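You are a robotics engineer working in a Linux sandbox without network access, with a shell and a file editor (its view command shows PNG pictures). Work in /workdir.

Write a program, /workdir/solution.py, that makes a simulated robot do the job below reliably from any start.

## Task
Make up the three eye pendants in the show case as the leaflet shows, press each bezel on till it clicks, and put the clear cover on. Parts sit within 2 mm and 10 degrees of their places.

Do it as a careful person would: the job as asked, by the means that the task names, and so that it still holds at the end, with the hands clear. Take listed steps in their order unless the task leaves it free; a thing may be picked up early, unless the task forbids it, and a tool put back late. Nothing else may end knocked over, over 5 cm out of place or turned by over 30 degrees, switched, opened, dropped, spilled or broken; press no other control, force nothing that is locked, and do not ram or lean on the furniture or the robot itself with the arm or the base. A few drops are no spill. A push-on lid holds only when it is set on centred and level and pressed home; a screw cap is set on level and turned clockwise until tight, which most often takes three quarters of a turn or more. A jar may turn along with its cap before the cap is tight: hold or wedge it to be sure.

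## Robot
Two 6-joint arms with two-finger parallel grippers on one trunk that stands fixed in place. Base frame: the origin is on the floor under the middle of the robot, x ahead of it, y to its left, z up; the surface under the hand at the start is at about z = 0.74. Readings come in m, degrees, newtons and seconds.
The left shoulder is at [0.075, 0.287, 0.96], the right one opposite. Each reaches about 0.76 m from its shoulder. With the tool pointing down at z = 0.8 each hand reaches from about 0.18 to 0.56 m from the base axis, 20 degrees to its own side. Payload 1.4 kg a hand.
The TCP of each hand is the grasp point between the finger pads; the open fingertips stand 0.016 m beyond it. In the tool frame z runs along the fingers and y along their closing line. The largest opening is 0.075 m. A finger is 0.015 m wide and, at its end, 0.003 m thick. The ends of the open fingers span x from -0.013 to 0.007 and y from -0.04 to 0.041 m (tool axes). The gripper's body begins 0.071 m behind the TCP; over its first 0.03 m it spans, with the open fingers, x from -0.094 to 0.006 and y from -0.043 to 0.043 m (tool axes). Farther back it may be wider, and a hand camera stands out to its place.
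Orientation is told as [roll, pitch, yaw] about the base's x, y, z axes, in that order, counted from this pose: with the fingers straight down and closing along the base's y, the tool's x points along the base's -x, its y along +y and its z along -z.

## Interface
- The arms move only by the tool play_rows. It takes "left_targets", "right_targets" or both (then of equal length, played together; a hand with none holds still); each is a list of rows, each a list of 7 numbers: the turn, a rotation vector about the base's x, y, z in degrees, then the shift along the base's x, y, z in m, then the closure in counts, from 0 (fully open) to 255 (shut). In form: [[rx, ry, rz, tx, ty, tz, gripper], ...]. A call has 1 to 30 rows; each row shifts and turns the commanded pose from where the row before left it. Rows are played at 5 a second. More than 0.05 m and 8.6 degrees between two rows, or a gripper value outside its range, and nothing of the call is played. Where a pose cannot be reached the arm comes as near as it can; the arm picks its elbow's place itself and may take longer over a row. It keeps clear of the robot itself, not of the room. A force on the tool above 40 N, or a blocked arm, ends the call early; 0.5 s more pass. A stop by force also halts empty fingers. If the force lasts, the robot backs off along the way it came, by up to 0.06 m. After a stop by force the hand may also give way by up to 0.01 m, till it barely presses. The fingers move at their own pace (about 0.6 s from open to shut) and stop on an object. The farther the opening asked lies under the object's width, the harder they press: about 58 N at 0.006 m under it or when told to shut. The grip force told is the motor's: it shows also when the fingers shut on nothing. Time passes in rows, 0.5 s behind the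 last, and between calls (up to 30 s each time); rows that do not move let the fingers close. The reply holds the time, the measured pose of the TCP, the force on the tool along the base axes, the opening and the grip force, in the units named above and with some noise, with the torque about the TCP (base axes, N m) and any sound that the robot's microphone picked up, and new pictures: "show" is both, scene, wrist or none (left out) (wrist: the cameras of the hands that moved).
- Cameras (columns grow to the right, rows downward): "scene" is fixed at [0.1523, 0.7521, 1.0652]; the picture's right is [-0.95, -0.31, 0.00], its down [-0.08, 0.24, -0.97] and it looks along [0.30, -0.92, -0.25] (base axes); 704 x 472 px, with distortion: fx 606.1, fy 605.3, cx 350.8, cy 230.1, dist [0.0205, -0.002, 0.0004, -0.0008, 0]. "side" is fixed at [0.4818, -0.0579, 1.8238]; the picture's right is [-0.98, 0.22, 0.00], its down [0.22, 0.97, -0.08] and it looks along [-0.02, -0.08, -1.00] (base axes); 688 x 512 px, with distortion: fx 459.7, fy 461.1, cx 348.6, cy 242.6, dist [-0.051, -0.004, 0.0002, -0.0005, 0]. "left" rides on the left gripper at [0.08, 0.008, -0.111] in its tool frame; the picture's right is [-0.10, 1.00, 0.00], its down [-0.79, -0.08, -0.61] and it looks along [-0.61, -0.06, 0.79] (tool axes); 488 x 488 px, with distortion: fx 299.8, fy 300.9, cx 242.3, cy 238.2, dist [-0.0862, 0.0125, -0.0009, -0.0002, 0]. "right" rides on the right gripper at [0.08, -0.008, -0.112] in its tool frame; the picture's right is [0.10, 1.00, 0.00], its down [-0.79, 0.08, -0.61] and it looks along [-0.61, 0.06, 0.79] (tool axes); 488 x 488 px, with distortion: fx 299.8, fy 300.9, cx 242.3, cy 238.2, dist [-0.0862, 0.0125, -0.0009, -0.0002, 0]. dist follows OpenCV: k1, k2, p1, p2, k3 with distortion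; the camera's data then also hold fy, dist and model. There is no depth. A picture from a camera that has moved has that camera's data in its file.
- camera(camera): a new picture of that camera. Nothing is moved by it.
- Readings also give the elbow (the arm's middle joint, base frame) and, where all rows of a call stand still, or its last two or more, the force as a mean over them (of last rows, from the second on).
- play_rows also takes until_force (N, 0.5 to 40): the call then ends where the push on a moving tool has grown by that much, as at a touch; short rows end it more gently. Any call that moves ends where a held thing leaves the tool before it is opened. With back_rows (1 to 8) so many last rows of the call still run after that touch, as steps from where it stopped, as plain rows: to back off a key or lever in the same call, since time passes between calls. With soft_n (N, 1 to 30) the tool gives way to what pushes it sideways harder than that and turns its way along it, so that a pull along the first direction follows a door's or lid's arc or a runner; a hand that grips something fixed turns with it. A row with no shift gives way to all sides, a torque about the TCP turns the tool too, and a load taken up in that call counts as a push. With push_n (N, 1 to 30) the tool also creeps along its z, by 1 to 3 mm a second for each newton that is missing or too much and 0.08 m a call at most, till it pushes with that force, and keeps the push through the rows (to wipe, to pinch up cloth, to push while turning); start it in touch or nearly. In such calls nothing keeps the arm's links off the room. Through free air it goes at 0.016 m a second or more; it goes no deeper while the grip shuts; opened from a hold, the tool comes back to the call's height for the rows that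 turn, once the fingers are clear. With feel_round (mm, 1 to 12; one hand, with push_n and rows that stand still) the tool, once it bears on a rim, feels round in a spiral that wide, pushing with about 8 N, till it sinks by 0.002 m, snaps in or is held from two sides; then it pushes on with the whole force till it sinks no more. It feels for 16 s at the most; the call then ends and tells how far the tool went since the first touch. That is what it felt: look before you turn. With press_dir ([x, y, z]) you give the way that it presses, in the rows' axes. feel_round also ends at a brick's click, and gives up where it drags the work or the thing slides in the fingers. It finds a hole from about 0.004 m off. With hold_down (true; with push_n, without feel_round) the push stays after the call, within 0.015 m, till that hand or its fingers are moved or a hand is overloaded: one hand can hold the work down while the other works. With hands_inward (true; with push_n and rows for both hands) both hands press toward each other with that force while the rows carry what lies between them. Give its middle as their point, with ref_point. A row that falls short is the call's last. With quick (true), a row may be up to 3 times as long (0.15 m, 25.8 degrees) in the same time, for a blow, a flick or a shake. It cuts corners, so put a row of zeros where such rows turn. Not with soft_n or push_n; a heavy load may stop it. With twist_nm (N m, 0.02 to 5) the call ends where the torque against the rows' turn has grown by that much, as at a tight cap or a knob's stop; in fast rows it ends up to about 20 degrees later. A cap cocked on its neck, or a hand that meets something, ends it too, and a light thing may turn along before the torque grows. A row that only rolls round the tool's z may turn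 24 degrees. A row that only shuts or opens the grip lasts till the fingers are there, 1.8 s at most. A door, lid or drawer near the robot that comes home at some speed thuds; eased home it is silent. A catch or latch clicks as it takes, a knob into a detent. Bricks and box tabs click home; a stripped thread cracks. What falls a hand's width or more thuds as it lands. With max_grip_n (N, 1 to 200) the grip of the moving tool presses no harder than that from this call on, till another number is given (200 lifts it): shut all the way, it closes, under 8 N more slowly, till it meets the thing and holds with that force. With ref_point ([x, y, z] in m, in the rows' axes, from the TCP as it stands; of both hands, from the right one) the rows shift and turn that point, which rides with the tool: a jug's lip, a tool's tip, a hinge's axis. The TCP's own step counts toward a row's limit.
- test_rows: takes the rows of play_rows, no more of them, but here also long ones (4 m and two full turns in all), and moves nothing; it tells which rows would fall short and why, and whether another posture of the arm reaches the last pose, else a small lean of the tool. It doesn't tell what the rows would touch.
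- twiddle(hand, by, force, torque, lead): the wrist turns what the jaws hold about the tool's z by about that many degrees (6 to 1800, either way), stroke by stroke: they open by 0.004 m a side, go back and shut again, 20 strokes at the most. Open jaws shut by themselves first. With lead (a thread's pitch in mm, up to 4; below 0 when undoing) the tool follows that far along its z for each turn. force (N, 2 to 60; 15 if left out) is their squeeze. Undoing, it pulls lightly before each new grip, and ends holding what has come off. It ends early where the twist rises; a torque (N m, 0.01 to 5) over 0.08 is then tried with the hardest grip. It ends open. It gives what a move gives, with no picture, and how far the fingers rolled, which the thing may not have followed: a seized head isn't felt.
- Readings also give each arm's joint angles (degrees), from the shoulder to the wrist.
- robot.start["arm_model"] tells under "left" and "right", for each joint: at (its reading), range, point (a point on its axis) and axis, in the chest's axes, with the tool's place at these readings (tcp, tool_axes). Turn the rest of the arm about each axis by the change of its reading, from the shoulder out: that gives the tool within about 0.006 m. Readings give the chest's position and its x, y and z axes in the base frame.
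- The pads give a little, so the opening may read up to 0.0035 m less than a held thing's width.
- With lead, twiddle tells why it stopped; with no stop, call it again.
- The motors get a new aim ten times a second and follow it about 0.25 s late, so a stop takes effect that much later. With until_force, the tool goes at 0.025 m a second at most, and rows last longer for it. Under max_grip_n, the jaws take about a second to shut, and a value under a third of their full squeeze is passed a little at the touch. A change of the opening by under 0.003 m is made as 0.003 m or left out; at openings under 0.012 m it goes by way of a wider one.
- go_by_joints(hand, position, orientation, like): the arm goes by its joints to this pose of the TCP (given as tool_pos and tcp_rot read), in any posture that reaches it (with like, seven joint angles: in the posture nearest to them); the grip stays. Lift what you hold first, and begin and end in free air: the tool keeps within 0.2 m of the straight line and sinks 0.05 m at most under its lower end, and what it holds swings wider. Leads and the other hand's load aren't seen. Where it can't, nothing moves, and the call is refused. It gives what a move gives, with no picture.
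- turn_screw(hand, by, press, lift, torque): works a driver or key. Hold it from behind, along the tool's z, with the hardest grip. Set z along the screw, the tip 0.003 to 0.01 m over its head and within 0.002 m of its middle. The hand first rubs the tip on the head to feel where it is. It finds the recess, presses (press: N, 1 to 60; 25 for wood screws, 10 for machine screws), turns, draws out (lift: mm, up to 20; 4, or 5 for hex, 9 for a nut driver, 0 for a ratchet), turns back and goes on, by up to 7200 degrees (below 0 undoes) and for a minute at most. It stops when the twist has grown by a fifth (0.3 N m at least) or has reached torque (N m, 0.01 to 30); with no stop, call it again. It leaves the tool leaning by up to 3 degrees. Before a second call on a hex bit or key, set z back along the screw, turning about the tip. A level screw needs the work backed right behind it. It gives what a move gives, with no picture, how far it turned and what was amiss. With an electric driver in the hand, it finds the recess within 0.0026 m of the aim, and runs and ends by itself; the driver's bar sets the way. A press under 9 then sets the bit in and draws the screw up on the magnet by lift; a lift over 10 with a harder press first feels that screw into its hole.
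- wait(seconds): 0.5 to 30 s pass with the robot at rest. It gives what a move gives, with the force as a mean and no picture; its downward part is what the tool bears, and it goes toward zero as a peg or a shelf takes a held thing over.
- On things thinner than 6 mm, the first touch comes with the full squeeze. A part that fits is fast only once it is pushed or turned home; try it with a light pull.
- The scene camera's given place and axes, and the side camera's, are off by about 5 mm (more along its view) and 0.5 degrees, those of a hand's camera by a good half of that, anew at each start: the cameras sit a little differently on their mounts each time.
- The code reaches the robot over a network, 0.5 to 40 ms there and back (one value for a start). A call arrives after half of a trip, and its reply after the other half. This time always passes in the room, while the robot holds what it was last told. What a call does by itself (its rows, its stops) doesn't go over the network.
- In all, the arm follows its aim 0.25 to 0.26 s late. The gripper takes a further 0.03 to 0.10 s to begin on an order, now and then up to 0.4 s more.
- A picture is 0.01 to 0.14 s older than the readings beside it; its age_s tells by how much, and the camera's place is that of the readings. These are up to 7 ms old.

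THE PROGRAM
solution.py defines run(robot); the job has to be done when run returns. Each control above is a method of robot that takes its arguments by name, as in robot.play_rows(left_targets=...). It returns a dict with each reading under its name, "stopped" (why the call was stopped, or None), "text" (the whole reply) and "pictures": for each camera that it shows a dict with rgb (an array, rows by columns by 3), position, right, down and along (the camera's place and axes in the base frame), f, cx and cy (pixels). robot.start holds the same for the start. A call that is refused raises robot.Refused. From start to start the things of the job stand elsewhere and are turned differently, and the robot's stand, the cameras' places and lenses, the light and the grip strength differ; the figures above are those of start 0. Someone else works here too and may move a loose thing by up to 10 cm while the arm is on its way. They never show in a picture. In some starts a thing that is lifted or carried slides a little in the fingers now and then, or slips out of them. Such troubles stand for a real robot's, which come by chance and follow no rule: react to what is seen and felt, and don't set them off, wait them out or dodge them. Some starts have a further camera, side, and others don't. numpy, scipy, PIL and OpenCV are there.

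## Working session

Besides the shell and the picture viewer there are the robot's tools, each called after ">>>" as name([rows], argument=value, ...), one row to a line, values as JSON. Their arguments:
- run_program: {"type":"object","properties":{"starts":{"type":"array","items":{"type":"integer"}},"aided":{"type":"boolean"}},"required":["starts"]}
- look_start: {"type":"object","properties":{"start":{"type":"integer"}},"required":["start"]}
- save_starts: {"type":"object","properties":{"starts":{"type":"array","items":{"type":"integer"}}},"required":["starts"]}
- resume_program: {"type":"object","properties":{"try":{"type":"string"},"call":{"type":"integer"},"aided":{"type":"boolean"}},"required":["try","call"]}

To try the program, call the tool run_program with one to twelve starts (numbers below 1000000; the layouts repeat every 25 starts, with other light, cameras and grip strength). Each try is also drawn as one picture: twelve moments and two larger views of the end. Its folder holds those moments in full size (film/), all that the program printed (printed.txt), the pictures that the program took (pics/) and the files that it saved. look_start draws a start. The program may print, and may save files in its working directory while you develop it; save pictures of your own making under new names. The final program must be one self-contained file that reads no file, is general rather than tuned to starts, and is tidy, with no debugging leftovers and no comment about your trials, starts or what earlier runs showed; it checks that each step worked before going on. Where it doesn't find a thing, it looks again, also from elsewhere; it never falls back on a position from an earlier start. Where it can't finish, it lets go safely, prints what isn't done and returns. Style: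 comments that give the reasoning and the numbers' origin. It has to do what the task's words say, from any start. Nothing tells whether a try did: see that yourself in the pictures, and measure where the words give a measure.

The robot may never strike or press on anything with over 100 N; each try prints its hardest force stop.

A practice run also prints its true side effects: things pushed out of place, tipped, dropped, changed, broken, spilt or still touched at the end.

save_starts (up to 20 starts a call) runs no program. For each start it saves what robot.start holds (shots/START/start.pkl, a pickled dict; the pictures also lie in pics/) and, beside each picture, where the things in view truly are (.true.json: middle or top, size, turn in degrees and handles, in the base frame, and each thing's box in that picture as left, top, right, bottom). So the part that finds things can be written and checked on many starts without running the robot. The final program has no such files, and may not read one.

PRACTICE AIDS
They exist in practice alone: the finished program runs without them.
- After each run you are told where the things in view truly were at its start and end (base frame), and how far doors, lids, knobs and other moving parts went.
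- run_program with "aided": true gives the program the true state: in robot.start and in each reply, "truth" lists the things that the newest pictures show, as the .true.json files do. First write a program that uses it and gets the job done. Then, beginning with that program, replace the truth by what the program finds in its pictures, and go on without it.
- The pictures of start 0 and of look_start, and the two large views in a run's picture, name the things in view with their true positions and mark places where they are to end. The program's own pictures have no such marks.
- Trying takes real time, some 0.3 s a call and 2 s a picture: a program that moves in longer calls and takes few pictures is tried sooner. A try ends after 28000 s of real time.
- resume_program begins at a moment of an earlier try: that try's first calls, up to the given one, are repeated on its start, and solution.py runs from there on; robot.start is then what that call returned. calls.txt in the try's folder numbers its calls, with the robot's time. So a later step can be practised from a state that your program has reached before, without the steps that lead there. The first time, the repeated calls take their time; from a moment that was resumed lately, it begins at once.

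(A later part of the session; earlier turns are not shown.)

```bash
cd /workdir && cat src/c_view.py src/d_case.py
```

```text
# ---------------------------------------------------------------- where the hands truly are

class Rig:
    """Kalman filter for what the readings do not show, and for the place of the case.

    For each arm it holds the joints' zero errors, their give under the arm's own weight and the
    camera's shift on its mount. Pictures of the case and of the fingertips correct them.
    """
    ZERO, GIVE, MOUNT = slice(0, 6), slice(6, 12), slice(12, 18)
    # Sizes of these errors, from fitting them to some hundred pictures of the case.
    USUAL_GIVE = np.array([0, 0.07, 0, 0.55, 1.2, 0]) * DEG
    SPREAD = np.r_[np.array([0.8, 1.5, 1.4, 1.4, 1.9, 2.7, 0, 0.05, 0.1, 0.2, 0.9, 0]) * DEG,
                   [0.3 * DEG] * 3, [4 * MM] * 3]
    PLAY = 0.14 * DEG
    # Rough masses of the links behind joints 2 to 6, and their middles in the links' frames.
    MASSES = [(1.3, (0, 0, 0.13)), (1.0, (-0.03, 0, 0.12)), (0.45, (0, 0, 0.05)),
              (0.4, (0, 0, 0)), (0.7, (0.004, 0, 0.066))]

    def __init__(self, robot, arms):
        self.state = np.r_[np.tile(np.r_[np.zeros(6), self.USUAL_GIVE, np.zeros(6)], 2), np.zeros(3)]
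        self.doubt = np.diag(np.r_[self.SPREAD, self.SPREAD, np.zeros(3)] ** 2)
        self.mounts = {}
        self.contents = []      # hulls of what lies in the case, in its frame
        for arm in arms:
            arm.true_pose = functools.partial(self.tool, arm)
            picture = robot.start["pictures"][arm.name]
            axes = Rotation.from_matrix(np.array([picture[k] for k in ("right", "down", "along")]).T)
            self.mounts[arm] = inv(tool_pose(arm.side, arm.q)) @ frame(axes.as_matrix(), picture["position"])

    def own(self, arm):
        return self.state[:18] if arm.side > 0 else self.state[18:36]

    def error(self, arm, q):
        """How far each joint truly is from its reading."""
        frames = link_frames(arm.side, q)[:6]
        middles = np.array([carry(f, middle) for f, (_, middle) in zip(frames[1:], self.MASSES)])
        weights = np.outer([mass for mass, _ in self.MASSES], -9.81 * Z)
        moments = np.cumsum(np.cross(middles, weights)[::-1], 0)[::-1]
        moments -= np.cross([f[:3, 3] for f in frames[1:]], np.cumsum(weights[::-1], 0)[::-1])
        torque = np.r_[0, [m @ f[:3, :3] @ axis for m, f, axis in zip(moments, frames[1:], JOINT_AXES[1:])]]
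        return self.own(arm)[self.ZERO] + self.own(arm)[self.GIVE] * torque

    def tool(self, arm, q=None):
        q = arm.q if q is None else q
        return tool_pose(arm.side, q + self.error(arm, q))

    def joints(self, arm, pose):
        """The readings at which the tool truly has this pose."""
        q = solve_joints(arm.side, pose)
        return q - self.error(arm, q - self.error(arm, q))

    def mount(self, arm):
        return self.mounts[arm] @ small(self.own(arm)[self.MOUNT])

    def camera(self, arm, q):
        return self.tool(arm, q) @ self.mount(arm)

    @property
    def case(self):
        """The case's frame: on the table under its middle, x along it, the rings' gaps toward +y."""
        x, y, yaw = self.state[36:]
        return frame(turn(Z, yaw), (x, y, TABLE))

    def put_case(self, pose):
        """Start afresh on the case, at about this pose."""
        self.state[36:] = *pose[:2, 3], heading(pose[:3, 0])
        self.doubt[36:], self.doubt[:, 36:] = 0, 0
        self.loosen_case(0.05, 15 * DEG)

    def loosen_case(self, shift, twist):
        self.doubt[36:, 36:] += np.diag(np.square([shift, shift, twist]))

    def slope(self, miss):
        """Derivative of miss() by the state."""
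        base, columns = miss(), []
        for k in range(len(self.state)):
            self.state[k] += 1e-6
            columns.append((miss() - base) / 1e-6)
            self.state[k] -= 1e-6
        return np.array(columns).T

    def surprise(self, miss, noise):
        """How far a measurement lies from what is expected, in standard deviations."""
        slope, off = self.slope(miss), miss()
        return np.sqrt(off @ inv(slope @ self.doubt @ slope.T + noise) @ off)

    def learn(self, miss, noise):
        """Take in a measurement: miss() is zero but for noise of this covariance."""
        before = self.state.copy()
        for _ in range(2):
            slope = self.slope(miss)
            gain = self.doubt @ slope.T @ inv(slope @ self.doubt @ slope.T + noise)
            self.state = before - gain @ (miss() + slope @ (before - self.state))
        self.doubt -= gain @ slope @ self.doubt

    def touch(self, arm, height):
        """The fingertips rest on something at this height."""
        measurement = (lambda: np.array([arm.tip_height() - height])), np.eye(1) * (1.2 * MM) ** 2
        if self.surprise(*measurement) < 4:
            self.learn(*measurement)

    def play(self, arm, q, pose):
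        """Covariance that the joints' play gives to a pose seen from the hand, in that pose's axes."""
        effect = np.kron(np.eye(2), pose[:3, :3].T) @ jacobian(
            arm.side, q, (inv(self.tool(arm, q)) @ pose)[:3, 3])
        return effect @ effect.T * self.PLAY**2


# ---------------------------------------------------------------- pictures

TABLE_COLOUR = np.array([0.8, 0.9, 1.0], np.float32)


class View:
    """A picture of a hand's camera, scaled so that the blue-grey table has TABLE_COLOUR."""

    def __init__(self, rig, arm, picture):
        self.rig, self.arm, self.q, self.opening = rig, arm, arm.q.copy(), arm.opening
        self.focal = np.array([picture["f"], picture.get("fy", picture["f"])])
        self.centre = np.array([picture["cx"], picture["cy"]])
        self.dist = np.array(picture.get("dist", np.zeros(5)), float)
        rgb = picture["rgb"].astype(np.float32)
        self.size = np.array(rgb.shape[1::-1])
        self.hand = self.hand_mask()
        # The table is the bluest large thing in sight.
        colours = cv2.blur(rgb, (5, 5))[~self.hand][::7]
        colours = colours[colours[:, 2] > 0.5 * np.percentile(colours[:, 2], 90)]
        blueness = np.log((colours[:, 2] + 1) / (colours[:, 0] + 1))
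        table = np.median(colours[blueness > np.percentile(blueness, 93) - 0.15], 0)
        self.image = rgb * (TABLE_COLOUR / np.maximum(table, 1))
        # Colour limits lie round the colours measured in many lights.
        red, green, blue = np.moveaxis(np.maximum(cv2.GaussianBlur(self.image, None, 0.6), 0.004), -1, 0)
        blueness = np.log(blue / red)
        around = cv2.medianBlur(np.uint8(np.clip(blueness + 0.5, 0, 1)[::4, ::4] * 255), 41) / 255 - 0.5
        grey = (blueness > -0.6) & (red > 0.3)
        self.has = {
            "table": (blueness > -0.08) & (blueness < 0.6) & (green < 1.1 * blue) & (blue > 0.3),
            "red": (red > 2.4 * green + 0.02) & (red > 1.8 * blue),
            "gold": (green > 0.5 * red) & (green < red) & (blue < 0.45 * red) & (red > 0.2),
            "silver": grey & (cv2.resize(around, rgb.shape[1::-1]) - blueness > 0.08),
            "black": np.maximum(red, blue) < 0.27,
            "green": (green > 1.15 * red) & (green > 1.15 * blue) & (green > 0.1),
            "blue": (blue > 1.75 * red) & (blue > 0.2),
            "orange": (green > 0.35 * red) & (green < 0.76 * red) & (blue < 0.32 * red) & (red > 0.25)}
        # Against the case, gold has to be told from brass and black from dark red, but all grey is silver.
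        self.has_on_case = self.has | {
            "gold": (green > 0.62 * red) & (green < 0.92 * red) & (blue < 0.36 * red) & (red > 0.2),
            "silver": grey,
            "black": (np.maximum(red, blue) < 0.25) & (red < 2 * blue + 0.03)}

    @property
    def pose(self):
        return self.rig.camera(self.arm, self.q)

    def pixels(self, points):
        """Pixels of points in the camera's frame."""
        flat = np.clip(points[..., :2] / np.maximum(points[..., 2:], 1e-3), -1.4, 1.4)
        x, y, r2 = flat[..., 0], flat[..., 1], (flat**2).sum(-1)
        k1, k2, p1, p2, k3 = self.dist
        bulge = 1 + r2 * (k1 + r2 * (k2 + r2 * k3))
        return np.stack([x * bulge + 2 * p1 * x * y + p2 * (r2 + 2 * x * x),
                         y * bulge + p1 * (r2 + 2 * y * y) + 2 * p2 * x * y], -1) * self.focal + self.centre

    def sample(self, pixels, image=None):
        return cv2.remap(self.image if image is None else image, np.float32(pixels), None,
                         cv2.INTER_CUBIC, borderMode=cv2.BORDER_REPLICATE)

    def share(self, pixels, mask):
        """A mask's value at these pixels, from 0 to 1; 0 where the picture does not show them."""
        return cv2.remap(np.float32(mask & ~self.hand), np.float32(pixels), None, cv2.INTER_LINEAR)

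    def shows(self, pixels, hidden=None):
        """Whether these pixels are in the picture and not hidden (by the hand, if no mask is given)."""
        at = np.clip(np.round(pixels).astype(int), 0, self.size - 1)
        hidden = self.hand if hidden is None else hidden
        return ((pixels > 2) & (pixels < self.size - 3)).all(-1) & ~hidden[at[..., 1], at[..., 0]]

    def covered(self, shapes, margin):
        """Mask of these convex shapes (each a set of points in the camera's frame), widened by pixels."""
        mask = np.zeros(self.size[::-1], np.uint8)
        for points in shapes:
            cv2.fillConvexPoly(mask, cv2.convexHull(np.round(self.pixels(points)).astype(np.int32)), 1)
        return cv2.dilate(mask, np.ones((2 * margin + 1,) * 2)) > 0

    def hand_mask(self):
        fingers = hand_outline(self.opening + 1e-4)
        fingers = fingers[fingers[:, 0] < 0.01]
        body = [(x, y, z) for x in (-0.094, 0.008) for y in (-0.075, 0.075) for z in (-0.052, -0.11)]
        shapes = (fingers[fingers[:, 1] < 0], fingers[fingers[:, 1] > 0], body)
        return self.covered([carry(inv(self.rig.mount(self.arm)), shape) for shape in shapes], 2)

    def from_above(self, plane, shape, step):
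        """Pixels of a grid on this plane's x and y, with the plane's origin in its middle."""
        rows, columns = [(np.arange(count) - count // 2) * step for count in shape]
        seen = inv(self.pose) @ plane
        return np.float32(self.pixels(
            seen[:3, 3] + rows[:, None, None] * seen[:3, 0] + columns[:, None] * seen[:3, 1]))

    def find_edges(self, pixels, normals, colours, reach):
        """The strongest edge within reach pixels of each point, across its line, and its strength.

        A row of colours weighs red, green and blue to something that rises along the normal;
        a row of zeros stands for any change.
        """
        steps = np.arange(-reach - 1.5, reach + 1.6, 0.5)
        line = pixels[:, None] + steps[:, None] * normals[:, None]
        beside = normals[:, None, ::-1] * [1, -1]
        profile = (self.sample(line - beside) + self.sample(line) + self.sample(line + beside)) / 3
        change, steps = profile[:, 4:] - profile[:, :-4], steps[2:-2]
        rise = np.where(colours.any(1)[:, None], (change * colours[:, None]).sum(-1), norm(change, axis=-1))
        peaks = (rise[:, 1:-1] >= rise[:, :-2]) & (rise[:, 1:-1] >= rise[:, 2:])
        best = np.argmax(peaks * rise[:, 1:-1] * np.exp(-0.7 * (steps[1:-1] / reach) ** 2), 1)
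        each = np.arange(len(best))
        before, top, after = (rise[each, best + k] for k in range(3))
        finer = np.clip((before - after) / np.minimum(2 * (before - 2 * top + after), -1e-6), -1, 1)
        return pixels + (steps[best + 1] + 0.5 * finer)[:, None] * normals, top * peaks[each, best]


class Fit:
    """A model's edges fitted to a view, starting from a pose (base frame) with this covariance.

    edges(eye) gives points, their lines' directions and colour weights in the model's frame, as seen
    from eye. The search narrows through reaches (pixels). Results: pose, info (inverse covariance
    from the picture alone), count of points in sight, and share of those that lie on an edge.
    """
    # Neighbouring points err alike, so each counts as less sure than its 0.25 pixel of scatter.
    NOISE = 1.0

    def __init__(self, view, edges, pose, doubt, reaches, hidden=None, faint=0.035):
        camera = view.pose
        start = seen = inv(camera) @ pose
        prior = inv(doubt + 1e-12 * np.eye(6))
        for reach in reaches:
            points, lines, colours = edges(inv(seen)[:3, 3])
            pixels = view.pixels(carry(seen, points))
            motion = (view.pixels(carry(seen, points + 1e-5 * np.eye(3)[:, None])) - pixels) / 1e-5
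            along = np.einsum("kni,nk->ni", motion, lines)
            normals = along[:, ::-1] * [-1, 1] / (norm(along, axis=1)[:, None] + 1e-12)
            hits, strength = view.find_edges(pixels, normals, colours, reach)
            sight = view.shows(pixels, hidden)
            used = sight & view.shows(hits, hidden) & (strength > faint)
            across = np.einsum("kni,ni->nk", motion, normals)
            slope = np.hstack([np.cross(points, across), across])
            miss = offset = ((hits - pixels) * normals).sum(1)
            strayed = prior @ twist_of(inv(start) @ seen)
            for _ in range(5):
                weight = used / (1 + (miss / (0.25 * reach)) ** 2) / self.NOISE**2
                self.info = slope.T @ (slope * weight[:, None])
                step = np.linalg.solve(self.info + prior, slope.T @ (weight * offset) - strayed)
                miss = offset - slope @ step
            seen = seen @ small(step)
        self.pose, self.seen = camera @ seen, seen
        self.count = sight.sum()
        self.share = (used & (np.abs(miss) < 0.8)).sum() / max(self.count, 1)
        self.trace = pixels, used, miss, sight  #DBG


def spread(tilt, twist, across, up):
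    """Covariance of a pose whose z stands upright."""
    return np.diag(np.square([tilt, tilt, twist, across, across, up]))


def outline(circles, angles, eye, side):
    """Points and directions of the outline that circles (radius, height) round z have from eye.

    side is 1 for the outline of a body and -1 for that of a hole through it.
    """
    circles, out = np.asarray(circles), level(angles)
    points = out[:, None] * circles[:, :1] + Z * circles[:, 1:]
    rays = points - eye
    best = np.argmax(side * np.arctan2((rays * out[:, None]).sum(-1), -rays[..., 2]), 1)
    return points[np.arange(len(angles)), best], level(angles + np.pi / 2)


def box_sides(half, counts):
    """Points along a level rectangle, their lines' directions and the outward normals."""
    parts = []
    for k, out in enumerate(level(np.arange(4) * np.pi / 2)):
        line = np.cross(Z, out)
        offsets = np.linspace(-1, 1, counts[1 - k % 2]) * (half[1 - k % 2] - 0.004)
        points = out * half[k % 2] + np.outer(offsets, line)
        parts.append(np.stack(np.broadcast_arrays(points, line, out)))
    return np.concatenate(parts, 1)


def box_corners(half, low, high):
    return np.array([(x * half[0], y * half[1], z) for x in (-1, 1) for y in (-1, 1) for z in (low, high)])


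def find_fingertips(rig, arm, views):
    """Correct the camera's mount by the open fingertips, which are dark in every view."""
    brightest = np.percentile([view.image.mean(2) for view in views], 70, axis=0).astype(np.float32)
    # The corner that shows stands 2.4 mm short of where the finger touches.
    tips = TIP - 2.4 * MM * Z + np.outer([-1, 1], Y) * (views[0].opening / 2 + 1.5 * MM)

    def expected():
        return views[0].pixels(carry(inv(rig.mount(arm)), tips))

    found = []
    for corner in expected() - 35:
        grid = np.stack(np.meshgrid(*np.arange(280)[None] / 4 + corner[:, None]), -1)
        patch = views[0].sample(grid, brightest)
        dark = patch < (np.percentile(patch, 2) + np.median(patch[:40])) / 2
        _, labels = cv2.connectedComponents(dark.astype(np.uint8))
        if not dark[-1].any():
            raise Trouble(f"the {arm.name} camera does not show the fingertips")
        rows, columns = np.nonzero(labels == np.argmax(np.bincount(labels[-1][dark[-1]])))
        found.append(corner + np.array([columns[rows < rows.min() + 10].mean(), rows.min()]) / 4)
    rig.learn(lambda: (expected() - found).ravel(), np.eye(4) * 0.3**2)
    for view in views:
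        view.hand = view.hand_mask()


# ---------------------------------------------------------------- the case

# Measured in pictures: a wooden base, a red pad on it, and on that three brass rings with a gap.
BASE_HALF, BASE_TOP = np.array([96, 43]) * MM, 17.3 * MM
PAD_HALF, PAD_TOP = np.array([87, 32.8]) * MM, 26 * MM
RING_TOP = 30 * MM
RING = np.array([(24.6, 26), (24.6, 30), (20.7, 30), (20, 29.2), (20, 26)]) * MM
SEATS = np.array([(x, -3, 26) for x in (-56.5, 0, 56.5)]) * MM


def case_edges(view, pose):
    """The case's edges for Fit, with colour weights suited to this picture."""
    # Red less a multiple of green is high on the pad and low on brass, whether lit or shaded.
    spokes = SEATS[:, None, None] + 4 * MM * Z + (level(np.linspace(120, 420, 30) * DEG)[:, None]
                                                   * np.linspace(16, 29, 14)[:, None] * MM)
    pixels = view.pixels(carry(inv(view.pose) @ pose, spokes.reshape(90, 14, 3)))
    colours = view.sample(pixels)
    green = colours[..., 1] * (view.shows(pixels) & (colours[..., 0] > 1.2 * colours[..., 2]))
    brass = colours[np.arange(90), green.argmax(1)][green.max(1) >= np.percentile(green.max(1), 60)]
    ratio = np.clip(np.median(brass[:, 0] / (brass[:, 1] + 0.01)), 0.9, 1.6)
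    into_pad, out_of_pad, onto_table = np.array([(0.6, -ratio, 0), (-0.45, ratio, 0), (0, 0, 0.5)])

    def edges(eye):
        parts = []
        for seat in SEATS * [1, 1, 0]:
            for side in (1, -1):
                points, lines = outline(RING, np.linspace(118, 422, 40) * DEG, eye - seat, side)
                parts.append((points + seat, lines, np.tile(side * into_pad, (len(points), 1))))
        for half, low, high, colour in ((PAD_HALF, BASE_TOP, PAD_TOP, out_of_pad),
                                        (BASE_HALF, 0, BASE_TOP, onto_table)):
            points, lines, out = box_sides(half, (24, 10))
            facing = ((eye - points) * out).sum(1) > 0
            points = points + np.outer(np.where(facing, low, high), Z)
            # The pad hides the base's far edges from a low eye; the base's foot is lost in its shadow.
            sight = points + (eye - points) * (PAD_TOP - BASE_TOP) / (eye[2] - BASE_TOP)
            keep = (half is PAD_HALF) | ~facing & (np.abs(sight[:, :2]) > PAD_HALF + 2 * MM).any(1)
            parts.append((points[keep], lines[keep], np.tile(colour, (keep.sum(), 1))))
        return [np.vstack(column) for column in zip(*parts)]

    return edges


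def red_patches(view):
    """Pose and area of each large red patch, taken to lie at the height of the pad."""
    step, plane = 2 * MM, frame(origin=(*view.pose[:2, 3], TABLE + PAD_TOP))
    red = np.uint8(view.share(view.from_above(plane, (450, 450), step), view.has["red"]) > 0.5)
    red = cv2.morphologyEx(red, cv2.MORPH_CLOSE, np.ones((11, 11)))
    for contour in cv2.findContours(red, cv2.RETR_EXTERNAL, cv2.CHAIN_APPROX_NONE)[0]:
        if cv2.contourArea(contour) * step**2 > PAD_HALF.prod():
            (column, row), (wide, high), angle = cv2.minAreaRect(contour)
            yaw = (90 if wide > high else 0) * DEG - angle * DEG
            yield plane @ frame(turn(Z, yaw), ((row - 225) * step, (column - 225) * step, -PAD_TOP))


def fit_case(view, pose, doubt, wide, least=0.7):
    """A fit of the case with at least this share of its edges found, starting from this pose, or None."""
    for reaches in [(16, 12, 9, 7, 5)] * wide + [(5, 4, 3, 2, 2)]:
        contents = [carry(inv(view.pose) @ pose, shape) for shape in view.rig.contents]
        fit = Fit(view, case_edges(view, pose), pose, doubt, reaches, view.hand | view.covered(contents, 1))
        pose = fit.pose
    return fit if fit.share > least and fit.count > (110 if wide else 35) else None


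def spot_case(views):
    """The best fit of the case in these views, with no idea of where it is: (view, fit) or None."""
    fits = [(view, fit_case(view, patch @ frame(turn(Z, flip)), spread(4 * DEG, 8 * DEG, 0.015, 0.01), True))
            for view in views for patch in red_patches(view) for flip in (0, np.pi)]
    return max(((view, fit) for view, fit in fits if fit and fit.pose[2, 2] > 0.95),
               key=lambda pair: pair[1].share ** 3 * pair[1].count, default=None)


def learn_case(view, fit):
    rig = view.rig
    noise = (inv(fit.info + 1e-6 * np.eye(6)) + spread(0.25 * DEG, 0.1 * DEG, 0.3 * MM, 0.3 * MM)
             + rig.play(view.arm, view.q, fit.pose))
    measurement = (lambda: twist_of(inv(view.pose @ fit.seen) @ rig.case)), noise
    dbg("   case", fit.share, fit.count, "surprise", rig.surprise(*measurement), measurement[0]() * np.repeat([1 / DEG, 1e3], 3))  #DBG
    if rig.surprise(*measurement) > 5.5:
        rig.put_case(fit.pose)      # no error of the arm explains that: the case has been moved
    rig.learn(*measurement)


def follow_case(view):
    """Fit the case where it is thought to be, else anywhere in the view, and learn from that."""
    rig, expected = view.rig, inv(view.pose) @ view.rig.case
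    slope = rig.slope(lambda: twist_of(inv(view.pose @ expected) @ rig.case))
    doubt = (slope @ rig.doubt @ slope.T + rig.play(view.arm, view.q, rig.case)
             + spread(0.2 * DEG, 0.2 * DEG, MM, 0.5 * MM))
    fit = fit_case(view, rig.case, doubt, False) or fit_case(view, rig.case, 9 * doubt, True)
    if not fit:
        _, fit = spot_case([view]) or (view, fit_case(view, rig.case, doubt, False, 0.6))
    if fit:
        learn_case(view, fit)
    return fit
```

```bash
cd /workdir && cat src/e_parts.py
```

```text
# ---------------------------------------------------------------- the parts

# Profiles as circles (radius, height), measured in close pictures. The cover's is that of its knob.
DOME = [(19.1 * np.sin(a), 18.75 * np.cos(a) - 7.65) for a in np.linspace(53.1, 0, 10) * DEG]
BODY = {"back": np.array([(19.4, 0), (19.7, 4.7), (17.5, 7.6), (17, 9)]) * MM,
        "eye": np.array([(14.75, 0.5), *DOME]) * MM,
        "bezel": np.array([(20.2, 0), (20.4, 7.9), (19.3, 9.4)]) * MM,
        "cover": np.array([(7.7, 42), (7.7, 50.5), (6.8, 51.5)]) * MM}
PUPIL = np.array([(5.4, 10.9)]) * MM
HOLE = np.array([(14.4, 9.1), (18.7, 0)]) * MM
COLLAR = np.array([(17.8, 8.5)]) * MM
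# A back's lug is a ring of round wire.
LUG = np.array([0, 24, 0]) * MM
LUG_WIRE = np.array([(3.1 + 1.3 * np.cos(a), 1.8 + 1.3 * np.sin(a)) for a in np.linspace(-90, 90, 7) * DEG]) * MM
COVER_HALF, COVER_TOP = np.array([91, 37]) * MM, 34 * MM
# Height of each kind's underside when it is in its place in the case.
HOME = {"back": PAD_TOP, "eye": 32.8 * MM, "bezel": 31.5 * MM, "cover": 18 * MM}
PROUD = 0.8 * MM        # a bezel stands this much higher till it is pressed on
# What the shut jaws read on each kind.
WIDTH = {"back": 37.7 * MM, "eye": 28.9 * MM, "bezel": 39.7 * MM, "cover": 15.6 * MM}
# Weights of red, green and blue for something that rises from a thing of this kind to the table.
OFF_DARK, OFF_GOLD, OFF_SILVER, OFF_CLEAR = np.array(
    [(0.33, 0.33, 0.33), (-0.4, 0, 0.5), (-1.6, 0, 1.1), (4, -3, 0)])
# The same from a back or bezel to the red pad.
ONTO_RED = {"gold": (0.3, -1, 0), "silver": (0.3, -1, 0), "black": (1, 0, 0)}
ROUND = np.linspace(0, 2 * np.pi, 48, endpoint=False)


class Part:
    """A back, an eye, a bezel or the cover.

    Its frame is in the middle of its underside; a back's lug is at +y, the cover is long along x.
    """

    def __init__(self, kind, colour, seat=(0, 0)):
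        self.kind, self.colour = kind, colour
        self.name = "cover" if kind == "cover" else f"{colour} {kind}"
        self.radius, self.height = BODY[kind].max(0)
        self.waist = self.height - 4 * MM       # the height at which its outline is centred in a picture
        self.off = {"gold": OFF_GOLD, "silver": OFF_SILVER}.get(colour, OFF_DARK)
        self.home = frame(origin=(*seat[:2], HOME[kind]))       # in the case's frame
        # The fingertips rest on the table beside a part, but on top of the cover.
        self.grip_height = COVER_TOP if kind == "cover" else 0
        # The open jaws come down on an arc, so a tall knob needs more room than a flat part.
        self.opening = 2 * self.radius + (26 if kind == "cover" else 14) * MM
        self.pose = None            # in the base frame, while it is loose and its place is known
        self.leads = []             # (score, pose) of other places where something like it has shown
        self.deeper = 2 * MM        # how far under its reckoned underside the fingertips go when it is perched
        self.perched = False        # it lies on or against something, not flat on the table
        self.vague = False          # it was seen at too flat an angle to tell how it is turned
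        self.seated = False
        self.misfit = False         # it has come out again since the part beneath was looked at
        self.presses = 0            # how often it was pressed in vain since it was put in

    @property
    def grip_point(self):
        return carry(self.pose, self.grip_height * Z)

    def shape(self, margin=0):
        """Points whose hull holds the part; for the cover, its knob."""
        return np.vstack([level(ROUND[::2]) * (radius + margin) + height * Z
                          for radius, height in BODY[self.kind][[0, 1, -2, -1]]])

    def round_edges(self, eye):
        """Edges for Fit. A silver wall mirrors the table, so there only the top's outline counts."""
        silver = self.colour == "silver"
        lines = [(BODY[self.kind][int(silver):], ROUND, 1, self.off)]
        if self.kind == "bezel":
            lines.append((HOLE[:1] if silver else HOLE, ROUND[::2], -1, -self.off))
        if self.kind == "back" and silver:      # lest the collar's near edge be taken for the outline
            lines.append((COLLAR, heading(eye) + np.linspace(-50, 50, 16) * DEG, 1, np.zeros(3)))
        if self.kind == "eye":
            lines.append((PUPIL, ROUND[::2], 1, OFF_DARK))
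        parts = [(*outline(circles, at, eye, side), np.tile(colour, (len(at), 1)))
                 for circles, at, side, colour in lines]
        return [np.vstack(column) for column in zip(*parts)]

    def plain_edges(self, eye):
        """Edges for any background. Against the case a silver wall's foot shows, too."""
        points, lines, _ = self.round_edges(eye)
        if self.colour == "silver":
            foot = outline(BODY[self.kind], heading(eye) + np.linspace(-70, 70, 20) * DEG, eye, 1)
            points, lines = np.vstack([points, foot[0]]), np.vstack([lines, foot[1]])
        return points, lines, 0 * points

    def lug_edges(self, eye, colour=None):
        """A point that the back itself hides gets no weight."""
        points, lines = outline(LUG_WIRE, np.linspace(-15, 195, 16) * DEG, eye - LUG, 1)
        points = points + LUG
        rays = (eye - points) / (eye - points)[:, 2:]
        shown = np.all([norm((points + rays * (height - points[:, 2:]))[:, :2], axis=1) > radius + 1.5 * MM
                        for radius, height in BODY["back"][1:]], axis=0)
        return points, lines, np.outer(shown + 1e-6, colour or self.off)

    def top_edges(self, eye):
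        """The edges that show while it lies in the case: an eye's pupil, the cover's knob, a bezel's face."""
        if self.kind == "eye":
            return *outline(PUPIL, ROUND, eye, 1), np.tile(OFF_DARK, (len(ROUND), 1))
        if self.kind == "cover":
            return self.round_edges(eye)
        # A bezel's wall mirrors the ring, so its near edge is of no use; nor is the rim of a black one's hole.
        lines = [(BODY["bezel"][1:], heading(eye) + np.linspace(80, 280, 36) * DEG, ONTO_RED[self.colour]),
                 (HOLE[:1], ROUND, (0.6, 0, 0))][:1 if self.colour == "black" else 2]
        parts = [(*outline(circles + (0, PROUD), at, eye, 1), np.tile(colour, (len(at), 1)))
                 for circles, at, colour in lines]
        return [np.vstack(column) for column in zip(*parts)]


def wall_edges(eye):
    """Each sheet of the cover tints what lies behind it green: so its top's rim and its walls' feet show."""
    points, lines, out = box_sides(COVER_HALF, (45, 18))
    facing = ((eye - points) * out).sum(1) > 0
    foot = points - np.outer(~facing, 2 * MM * np.ones(3)) * out
    shown = facing | (np.abs(foot[:, :2]) < COVER_HALF - 6 * MM).any(1)
    signs = np.r_[np.ones(len(points)), np.where(facing, 1, -1)[shown]]
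    return np.vstack([points + COVER_TOP * Z, foot[shown]]), np.vstack([lines, lines[shown]]), np.outer(signs, OFF_CLEAR)


def square(half, step):
    steps = np.arange(-round(half / step), round(half / step) + 1) * step
    return np.array([(x, y, 0) for x in steps for y in steps])


def search(view, edges, poses, shifts=np.zeros((1, 3))):
    """Of these poses and shifts (their own axes), the one at which the edges show best; and how well, up to 1."""
    best, camera = (-2, None), inv(view.pose)
    for pose in poses:
        seen = camera @ pose
        points, lines, colours = edges(inv(seen)[:3, 3])
        points = points + shifts[:, None]
        pixels = view.pixels(carry(seen, points))
        along = view.pixels(carry(seen, points + 1e-4 * lines)) - pixels
        normals = along[..., ::-1] * [-1, 1] / (norm(along, axis=-1)[..., None] + 1e-12)
        change = view.sample(pixels + 1.2 * normals) - view.sample(pixels - 1.2 * normals)
        rise = np.where(colours.any(-1), (change * colours).sum(-1), 0.5 * norm(change, axis=-1))
        scores = (np.tanh(rise / 0.15) * view.shows(pixels)).mean(1)
        if scores.max() > best[0]:
            best = scores.max(), pose @ frame(origin=shifts[scores.argmax()])
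    return best[::-1]


def in_depth(view, pose, depths):
    """Shifts (the pose's axes) by these depths along the line of sight, each with small ones across it."""
    ray = -(inv(pose) @ view.pose)[:3, 3]
    across = np.cross(ray, Z)
    axes = np.array([across, np.cross(across, ray), ray])
    return (square(1.6 * MM, 0.8 * MM)[:, None] + np.outer(depths, Z)).reshape(-1, 3) @ (axes / norm(axes, axis=1)[:, None])


def turned(pose, half, step):
    return pose @ frame(turn(Z, np.arange(-half, half + step / 2, step)))


def tilt_of(pose):
    return np.arccos(np.clip(pose[2, 2], -1, 1))


def upright(pose):
    return frame(turn(Z, heading(pose[:3, 0])), pose[:3, 3])


def steep(view, pose):
    """Whether the view looks down on this pose enough to tell a lug's heading within some 3 degrees."""
    ray = pose[:3, 3] - view.pose[:3, 3]
    return -ray[2] > 0.9 * norm(ray[:2])


def along_sight(view, pose, height, above=0):
    """The pose moved to this height, so that its point that far above the origin stays on its pixel."""
    ray = pose[:3, 3] + above * Z - view.pose[:3, 3]
    return frame(origin=ray * (height - pose[2, 3]) / min(ray[2], -0.02)) @ pose


def across_sight(view, pose, seen, above):
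    """The pose as seen, but as far from the camera as the given pose: a touch tells that better than apparent size."""
    ray = carry(seen, above * Z) - view.pose[:3, 3]
    return frame(origin=ray * ((carry(pose, above * Z) - carry(seen, above * Z)) @ ray) / (ray @ ray)) @ seen


# ---------------------------------------------------------------- finding the parts

# Seen from above (radii): the middle of a part, the band that has its colour, and a band beside it.
BANDS = {"back": ((0, 9), (13, 18), (25, 30)), "bezel": ((0, 8), (15, 19), (25, 30)),
         "eye": ((0, 3), (7, 12), (20, 25)), "cover": ((0, 3), (3, 6), (12, 17))}


def band_mean(image, band, step):
    size = int(band[1] * MM / step) + 1
    radius = norm(np.indices((2 * size + 1,) * 2) - size, axis=0) * step / MM
    kernel = np.float32((radius >= band[0]) & (radius <= band[1]))
    return cv2.filter2D(image, -1, kernel / kernel.sum())


def over_case(rig, pose):
    return (np.abs(carry(inv(rig.case), pose[:3, 3])[:2]) < BASE_HALF).all()


def colour_of(view, part):
    """Where the picture has the part's colour."""
    shape = (box_corners(BASE_HALF - 4 * MM, BASE_TOP, BASE_TOP) if part.colour == "silver"
             else box_corners(BASE_HALF + 2 * MM, 0, RING_TOP))
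    case = view.covered([carry(inv(view.pose) @ view.rig.case, shape)], 0)
    return np.where(case, view.has_on_case[part.colour], view.has[part.colour])


def apart(pose, other):
    return norm((pose - other)[:2, 3])


def sightings(view, part):
    """Where the view shows something like the part: (score up to 1, pose) for each place."""
    step, middle = 2 * MM, part.waist
    plane = frame(origin=(*view.pose[:2, 3], TABLE + middle))
    pixels = view.from_above(plane, (360, 360), step)
    # What is in the case already could pass for a back or a bezel, but not for another eye.
    seated = view.covered([carry(inv(view.pose) @ view.rig.case, shape) for shape in view.rig.contents], 0)
    colour = view.share(pixels, colour_of(view, part) & ~(seated & (part.kind != "eye")))
    inside, top, beside = [band_mean(colour, band, step) for band in BANDS[part.kind]]
    if part.colour == "silver":
        # The table is grey, too, in a silver bezel's hole, but darker than the silver.
        bright = [band_mean(view.sample(pixels)[..., 0], band, step) for band in BANDS[part.kind][:2]]
        inside *= np.clip((bright[0] / np.maximum(bright[1], 0.01) - 0.8) / 0.15, 0, 1)
    match = top - beside - 0.5 * (inside if part.kind in ("eye", "bezel") else 1 - inside)
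    table = band_mean(view.share(pixels, view.has["table"]), (26, 46), step)
    for _ in range(4):
        row, column = np.unravel_index(match.argmax(), match.shape)
        strength = match[row, column]
        if strength < 0.25:
            return
        match[max(row - 10, 0):row + 11, max(column - 10, 0):column + 11] = 0
        pose, edges = plane @ frame(origin=((row - 180) * step, (column - 180) * step, -middle)), part.round_edges
        on_case = along_sight(view, pose, TABLE + RING_TOP, middle)
        if over_case(view.rig, on_case) and part.kind != "cover":
            pose, edges = on_case, part.plain_edges
        elif table[row, column] < 0.15:
            continue        # a picture on a leaflet has no table round it
        pose, _ = search(view, edges, [pose], square(6 * MM, MM))
        fit = Fit(view, edges, pose, spread(DEG, 1e-3, 3 * MM, 2 * MM), (2, 1.5, 1.5))
        # An iris fades toward its rim, so it matches less well than an even colour.
        score, pose = min(1, strength / (0.5 if part.kind == "eye" else 0.9)) * fit.share, upright(fit.pose)
        if part.kind == "cover":
            pose, walls = search(view, wall_edges, turned(pose, 90 * DEG, 2 * DEG))
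            score *= min(1, walls / 0.3)
        yield score * (0.8 if over_case(view.rig, pose) else 1) * min(1, 0.25 / norm(fit.seen[:3, 3])) ** 0.25, pose


def own_sightings(view, part):
    """Sightings, best first. A bezel has a back's size and colour: where one matches clearly better, it is no back."""
    bezels = list(sightings(view, Part("bezel", part.colour))) if part.kind == "back" else []
    return sorted(((score, pose) for score, pose in sightings(view, part) if score > 0.2
                   and not any(apart(pose, other) < 0.015 and rival > score + 0.1 for rival, other in bezels)),
                  key=lambda entry: -entry[0])


def fit_perched(view, part, pose):
    """Fit a part that may lie tilted and raised."""
    tilts = [small((*tilt[:2], 0, 0, 0, 0)) for tilt in square(30 * DEG, 10 * DEG) if norm(tilt) < 35 * DEG]
    pivot = frame(origin=2.5 * MM * Z)
    poses = [along_sight(view, upright(pose), pose[2, 3] + up, 5 * MM) @ pivot @ tilt @ inv(pivot)
             for up in (0, 10 * MM) for tilt in tilts]
    edges = part.round_edges if part.kind == "eye" else part.plain_edges
    pose, _ = search(view, edges, poses, square(5 * MM, MM))
    return Fit(view, edges, pose, spread(8 * DEG, 1e-3, 4 * MM, 7 * MM), (3, 2, 1.5, 1.5))


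def astray(view, part):
    """The pose of a bezel that has slipped half off its pendant and leans outward there, or None."""
    home = view.rig.case @ part.home
    poses = [home @ frame(turn(np.cross(Z, way), tilt), reach * way + 3 * MM * Z) for way in level(ROUND[::3])
             for reach in (8 * MM, 14 * MM, 20 * MM) for tilt in (15 * DEG, 27 * DEG)]
    pose, _ = search(view, part.plain_edges, poses, square(3 * MM, MM))
    fit = Fit(view, part.plain_edges, pose, spread(6 * DEG, 1e-3, 3 * MM, 3 * MM), (3, 2, 1.5, 1.5))
    face = carry(fit.seen, level(ROUND) * 17 * MM + part.height * Z)
    coloured = view.share(view.pixels(face)[None], colour_of(view, part)).mean()
    dbg("   astray", fit.share, coloured, fit.pose[:3, 3] * 1e3, pose=fit.pose)  #DBG
    return fit.pose if fit.share > 0.7 and coloured > 0.8 and apart(fit.pose, home) > 4 * MM else None


def table_round(view, part, pose):
    """The share of a narrow band round the part that shows bare table."""
    seen = inv(view.pose) @ pose
    points, _ = outline(BODY[part.kind], ROUND, inv(seen)[:3, 3], 1)
    pixels = view.pixels(carry(seen, points + level(ROUND) * np.array([3, 5])[:, None, None] * MM))
    return view.share(pixels, view.has["table"] & ~view.has["silver"]).sum() / max(view.shows(pixels).sum(), 1)


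def fit_walls(view, cover, pose, half):
    """Fit the whole cover, whose knob is known from this pose, and its heading to within half."""
    def edges(eye):
        return [np.vstack(pair) for pair in zip(cover.round_edges(eye), wall_edges(eye))]

    ray = carry(pose, cover.height * Z) - view.pose[:3, 3]
    shifts = square(MM, MM)[:, None] + np.outer(np.arange(-4, 5, 2) * MM, ray @ pose[:3, :3] / norm(ray))
    pose, _ = search(view, wall_edges, turned(pose, half, 0.7 * DEG), shifts.reshape(-1, 3))
    return Fit(view, edges, pose, spread(1.5 * DEG, 2 * DEG, 3 * MM, 3 * MM), (3, 2, 1.5))


def fit_part(view, part, pose, shifts, half=0, depth=0):
    """Fit a part that lies as in this pose but for one of these shifts, a turn of up to half and this depth.

    The fit's lug tells how clearly a back's lug shows.
    """
    edges = part.plain_edges if part.kind != "eye" and part.perched else part.round_edges
    pose, _ = search(view, edges, [pose], shifts)
    if depth and part.kind != "cover":      # a knob is too small for that
        pose, _ = search(view, edges, [pose], in_depth(view, pose, np.linspace(-depth, depth, 9)))
    fit = Fit(view, edges, pose, spread(4 * DEG if part.perched else DEG, 1e-3, 3 * MM, 3 * MM), (2.5, 1.5, 1.5))
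    if part.kind == "cover" and half:
        fit = fit_walls(view, part, frame(pose[:3, :3], fit.pose[:3, 3] + (fit.pose - pose)[:3, 2] * part.height), half)
    fit.lug = 1
    if part.kind == "back":
        pose, fit.lug = search(view, part.lug_edges, turned(fit.pose, half or 8 * DEG, DEG))
        if fit.lug > 0.4 and steep(view, pose) or half == np.pi:
            fit.pose = pose
    return fit


def examine(view, part, pose):
    """Take the part's pose, and whether it is perched, from a close view. False if it is something else."""
    part.perched = over_case(view.rig, pose)
    fit = fit_part(view, part, pose, square(4 * MM, MM), np.pi if part.kind == "back" else 8 * DEG, 8 * MM)
    if part.kind == "eye" or part.perched and part.kind != "cover":
        free = fit_perched(view, part, pose)
        leaning = tilt_of(free.pose) > 10 * DEG and free.share > fit.share
        dbg("   perch", tilt_of(free.pose) / DEG, (free.pose[2, 3] - TABLE) * 1e3, free.share, fit.share, table_round(view, part, free.pose))  #DBG
        if part.perched or leaning or table_round(view, part, free.pose) < 0.65:
            part.perched, fit.pose, fit.share = True, free.pose, free.share
    part.pose, part.vague = fit.pose, part.kind == "back" and not (fit.lug > 0.4 and steep(view, fit.pose))
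    dbg("   examine", part.name, fit.share, fit.lug, part.pose[:3, 3] * 1e3, heading(part.pose[:3, 0]) / DEG, part=part.name, pose=part.pose, stage="examine")  #DBG
    if part.kind == "eye":
        pupil = carry(inv(view.pose) @ part.pose, level(ROUND) * 2.5 * MM + PUPIL[0, 1] * Z)
        if np.median(view.sample(view.pixels(pupil)[None])[..., 1]) > 0.25:
            return False
    return fit.share > (0.4 if part.perched or part.kind == "cover" else 0.55) and (fit.lug > 0.25 or part.perched)


# ---------------------------------------------------------------- checking a part in the case

# These lie between the offsets that parts show when they are home and when caught on their seat's rim.
AT_HOME = {"back": 1.9 * MM, "eye": 1.8 * MM, "bezel": 2.5 * MM, "cover": 3.5 * MM}


def overhang(view, part, home):
    """How far a back is seen to reach over its ring on one side, or None if it is not there."""
    seen = inv(view.pose) @ home

    def hues(points):
        colours = view.sample(view.pixels(carry(seen, points)))
        return colours / (colours.sum(-1, keepdims=True) + 0.3)

    # Gold differs little from brass, so the three colours are taken from this very picture.
    steps = np.arange(-4, 7, 0.25) * MM
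    rays = hues(outline(BODY[part.kind], ROUND, inv(seen)[:3, 3], 1)[0] + level(ROUND) * steps[:, None, None])
    ring, pad = hues(np.array([level(ROUND) * radius + (height - part.home[2, 3]) * Z
                               for radius, height in ((23 * MM, RING_TOP), (27.5 * MM, PAD_TOP))]))
    known = np.array([np.median(some.reshape(-1, 3), 0) for some in (rays[steps < -1.5 * MM], ring, pad)])
    if norm(known[0] - known[2]) < 0.13:
        return None
    own = norm(rays[..., None, :] - known, axis=-1).argmin(-1) == 0
    # The median over 60 degrees takes off the lug.
    beyond = ndimage.median_filter(own[steps >= -MM].sum(0) * 0.25 * MM, 9, mode="wrap")
    beyond = ndimage.uniform_filter1d(beyond, 5, mode="wrap")
    way = home[:3, :3] @ (beyond @ level(ROUND))
    return way / (norm(way) + 1e-9) * (beyond.max() - np.median(beyond))


def floor_shift(view, part, home):
    """How far the floor of a silver back is seen from its place, or None if it is not there.

    Its wall mirrors the brass ring, but the floor shows as an even disc with a sharp rim.
    """
    step, size = 0.35 * MM, 181
    image = view.sample(view.from_above(home @ frame(origin=7.5 * MM * Z), (size, size), step))
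    slopes = np.gradient(cv2.GaussianBlur(np.log(np.maximum(image, 0) + 0.15), None, 1), axis=(0, 1))
    edge = np.float32(np.tanh(norm(slopes, axis=(0, 3)) / 0.03))
    shifts = (np.indices((size, size)) - size // 2) * step
    match = (band_mean(edge, (14, 16), step) - band_mean(edge, (9, 13), step)) * (norm(shifts, axis=0) < 12 * MM)
    row, column = np.unravel_index(match.argmax(), match.shape)
    red, green, _ = image[row, column]
    return home[:3, :2] @ shifts[:, row, column] if match.max() > 0.15 and green > 0.6 * red else None


def askew(part, looks):
    """Whether a back's lug shows better beside its ring's gap than in it."""
    def edges(eye):
        return part.lug_edges(eye, ONTO_RED[part.colour])

    inside, anywhere = [max(search(view, edges, turned(case @ part.home, half * DEG, DEG), square(0.7 * MM, 0.7 * MM))[1]
                            for view, case in looks) for half in (7, 35)]
    dbg("   lug", inside, anywhere)  #DBG
    return anywhere > max(inside + 0.04, 0.4)


def top_shift(view, part, home):
    """How far the part's top is seen from its place, or None if it is not there."""
    pose, _ = search(view, part.top_edges, [home], square(10 * MM, 0.7 * MM))
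    fit = Fit(view, part.top_edges, pose, spread(1e-3, 1e-3, 3 * MM, 0.01 * MM), (2, 1.5))
    dbg("   top", fit.share)  #DBG
    # A back and its ring alone pass for nearly half of a bezel's edges.
    return (fit.pose - home)[:3, 3] if fit.share > (0.5 if part.kind == "bezel" else 0.3) else None


def off_home(part, looks):
    """How badly the part lies in the case (1 is the limit for one that is home) and its offset (base axes).

    looks are two (view, pose of the case) from different sides: in one alone, a part that lies too high
    and too near would seem to be in place. The offset is None if the part is not there at all.
    """
    measure = top_shift if part.kind != "back" else floor_shift if part.colour == "silver" else overhang
    system, shifts = [], []
    for view, case in looks:
        home = case @ part.home
        shift = measure(view, part, home)
        if shift is None:
            return np.inf, None
        ray = carry(home, part.height * Z) - view.pose[:3, 3]
        system.append(np.c_[np.eye(2), -ray[:2] / ray[2]])
        shifts.append(shift[:2])
    off = np.linalg.lstsq(np.vstack([*system, 0.1 * Z]), np.r_[np.ravel(shifts), 0], rcond=None)[0]
    size = norm(shifts, axis=1).mean() if part.kind == "back" else norm(off[:2]) + max(off[2], 0)
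    turned_away = part.kind == "back" and askew(part, looks)
    dbg("   off", size * 1e3, int(turned_away), off * 1e3, np.ravel(shifts) * 1e3, np.array(system)[..., 2].ravel())  #DBG
    return max(size / AT_HOME[part.kind], 2 * turned_away), off * [1, 1, 0]
```

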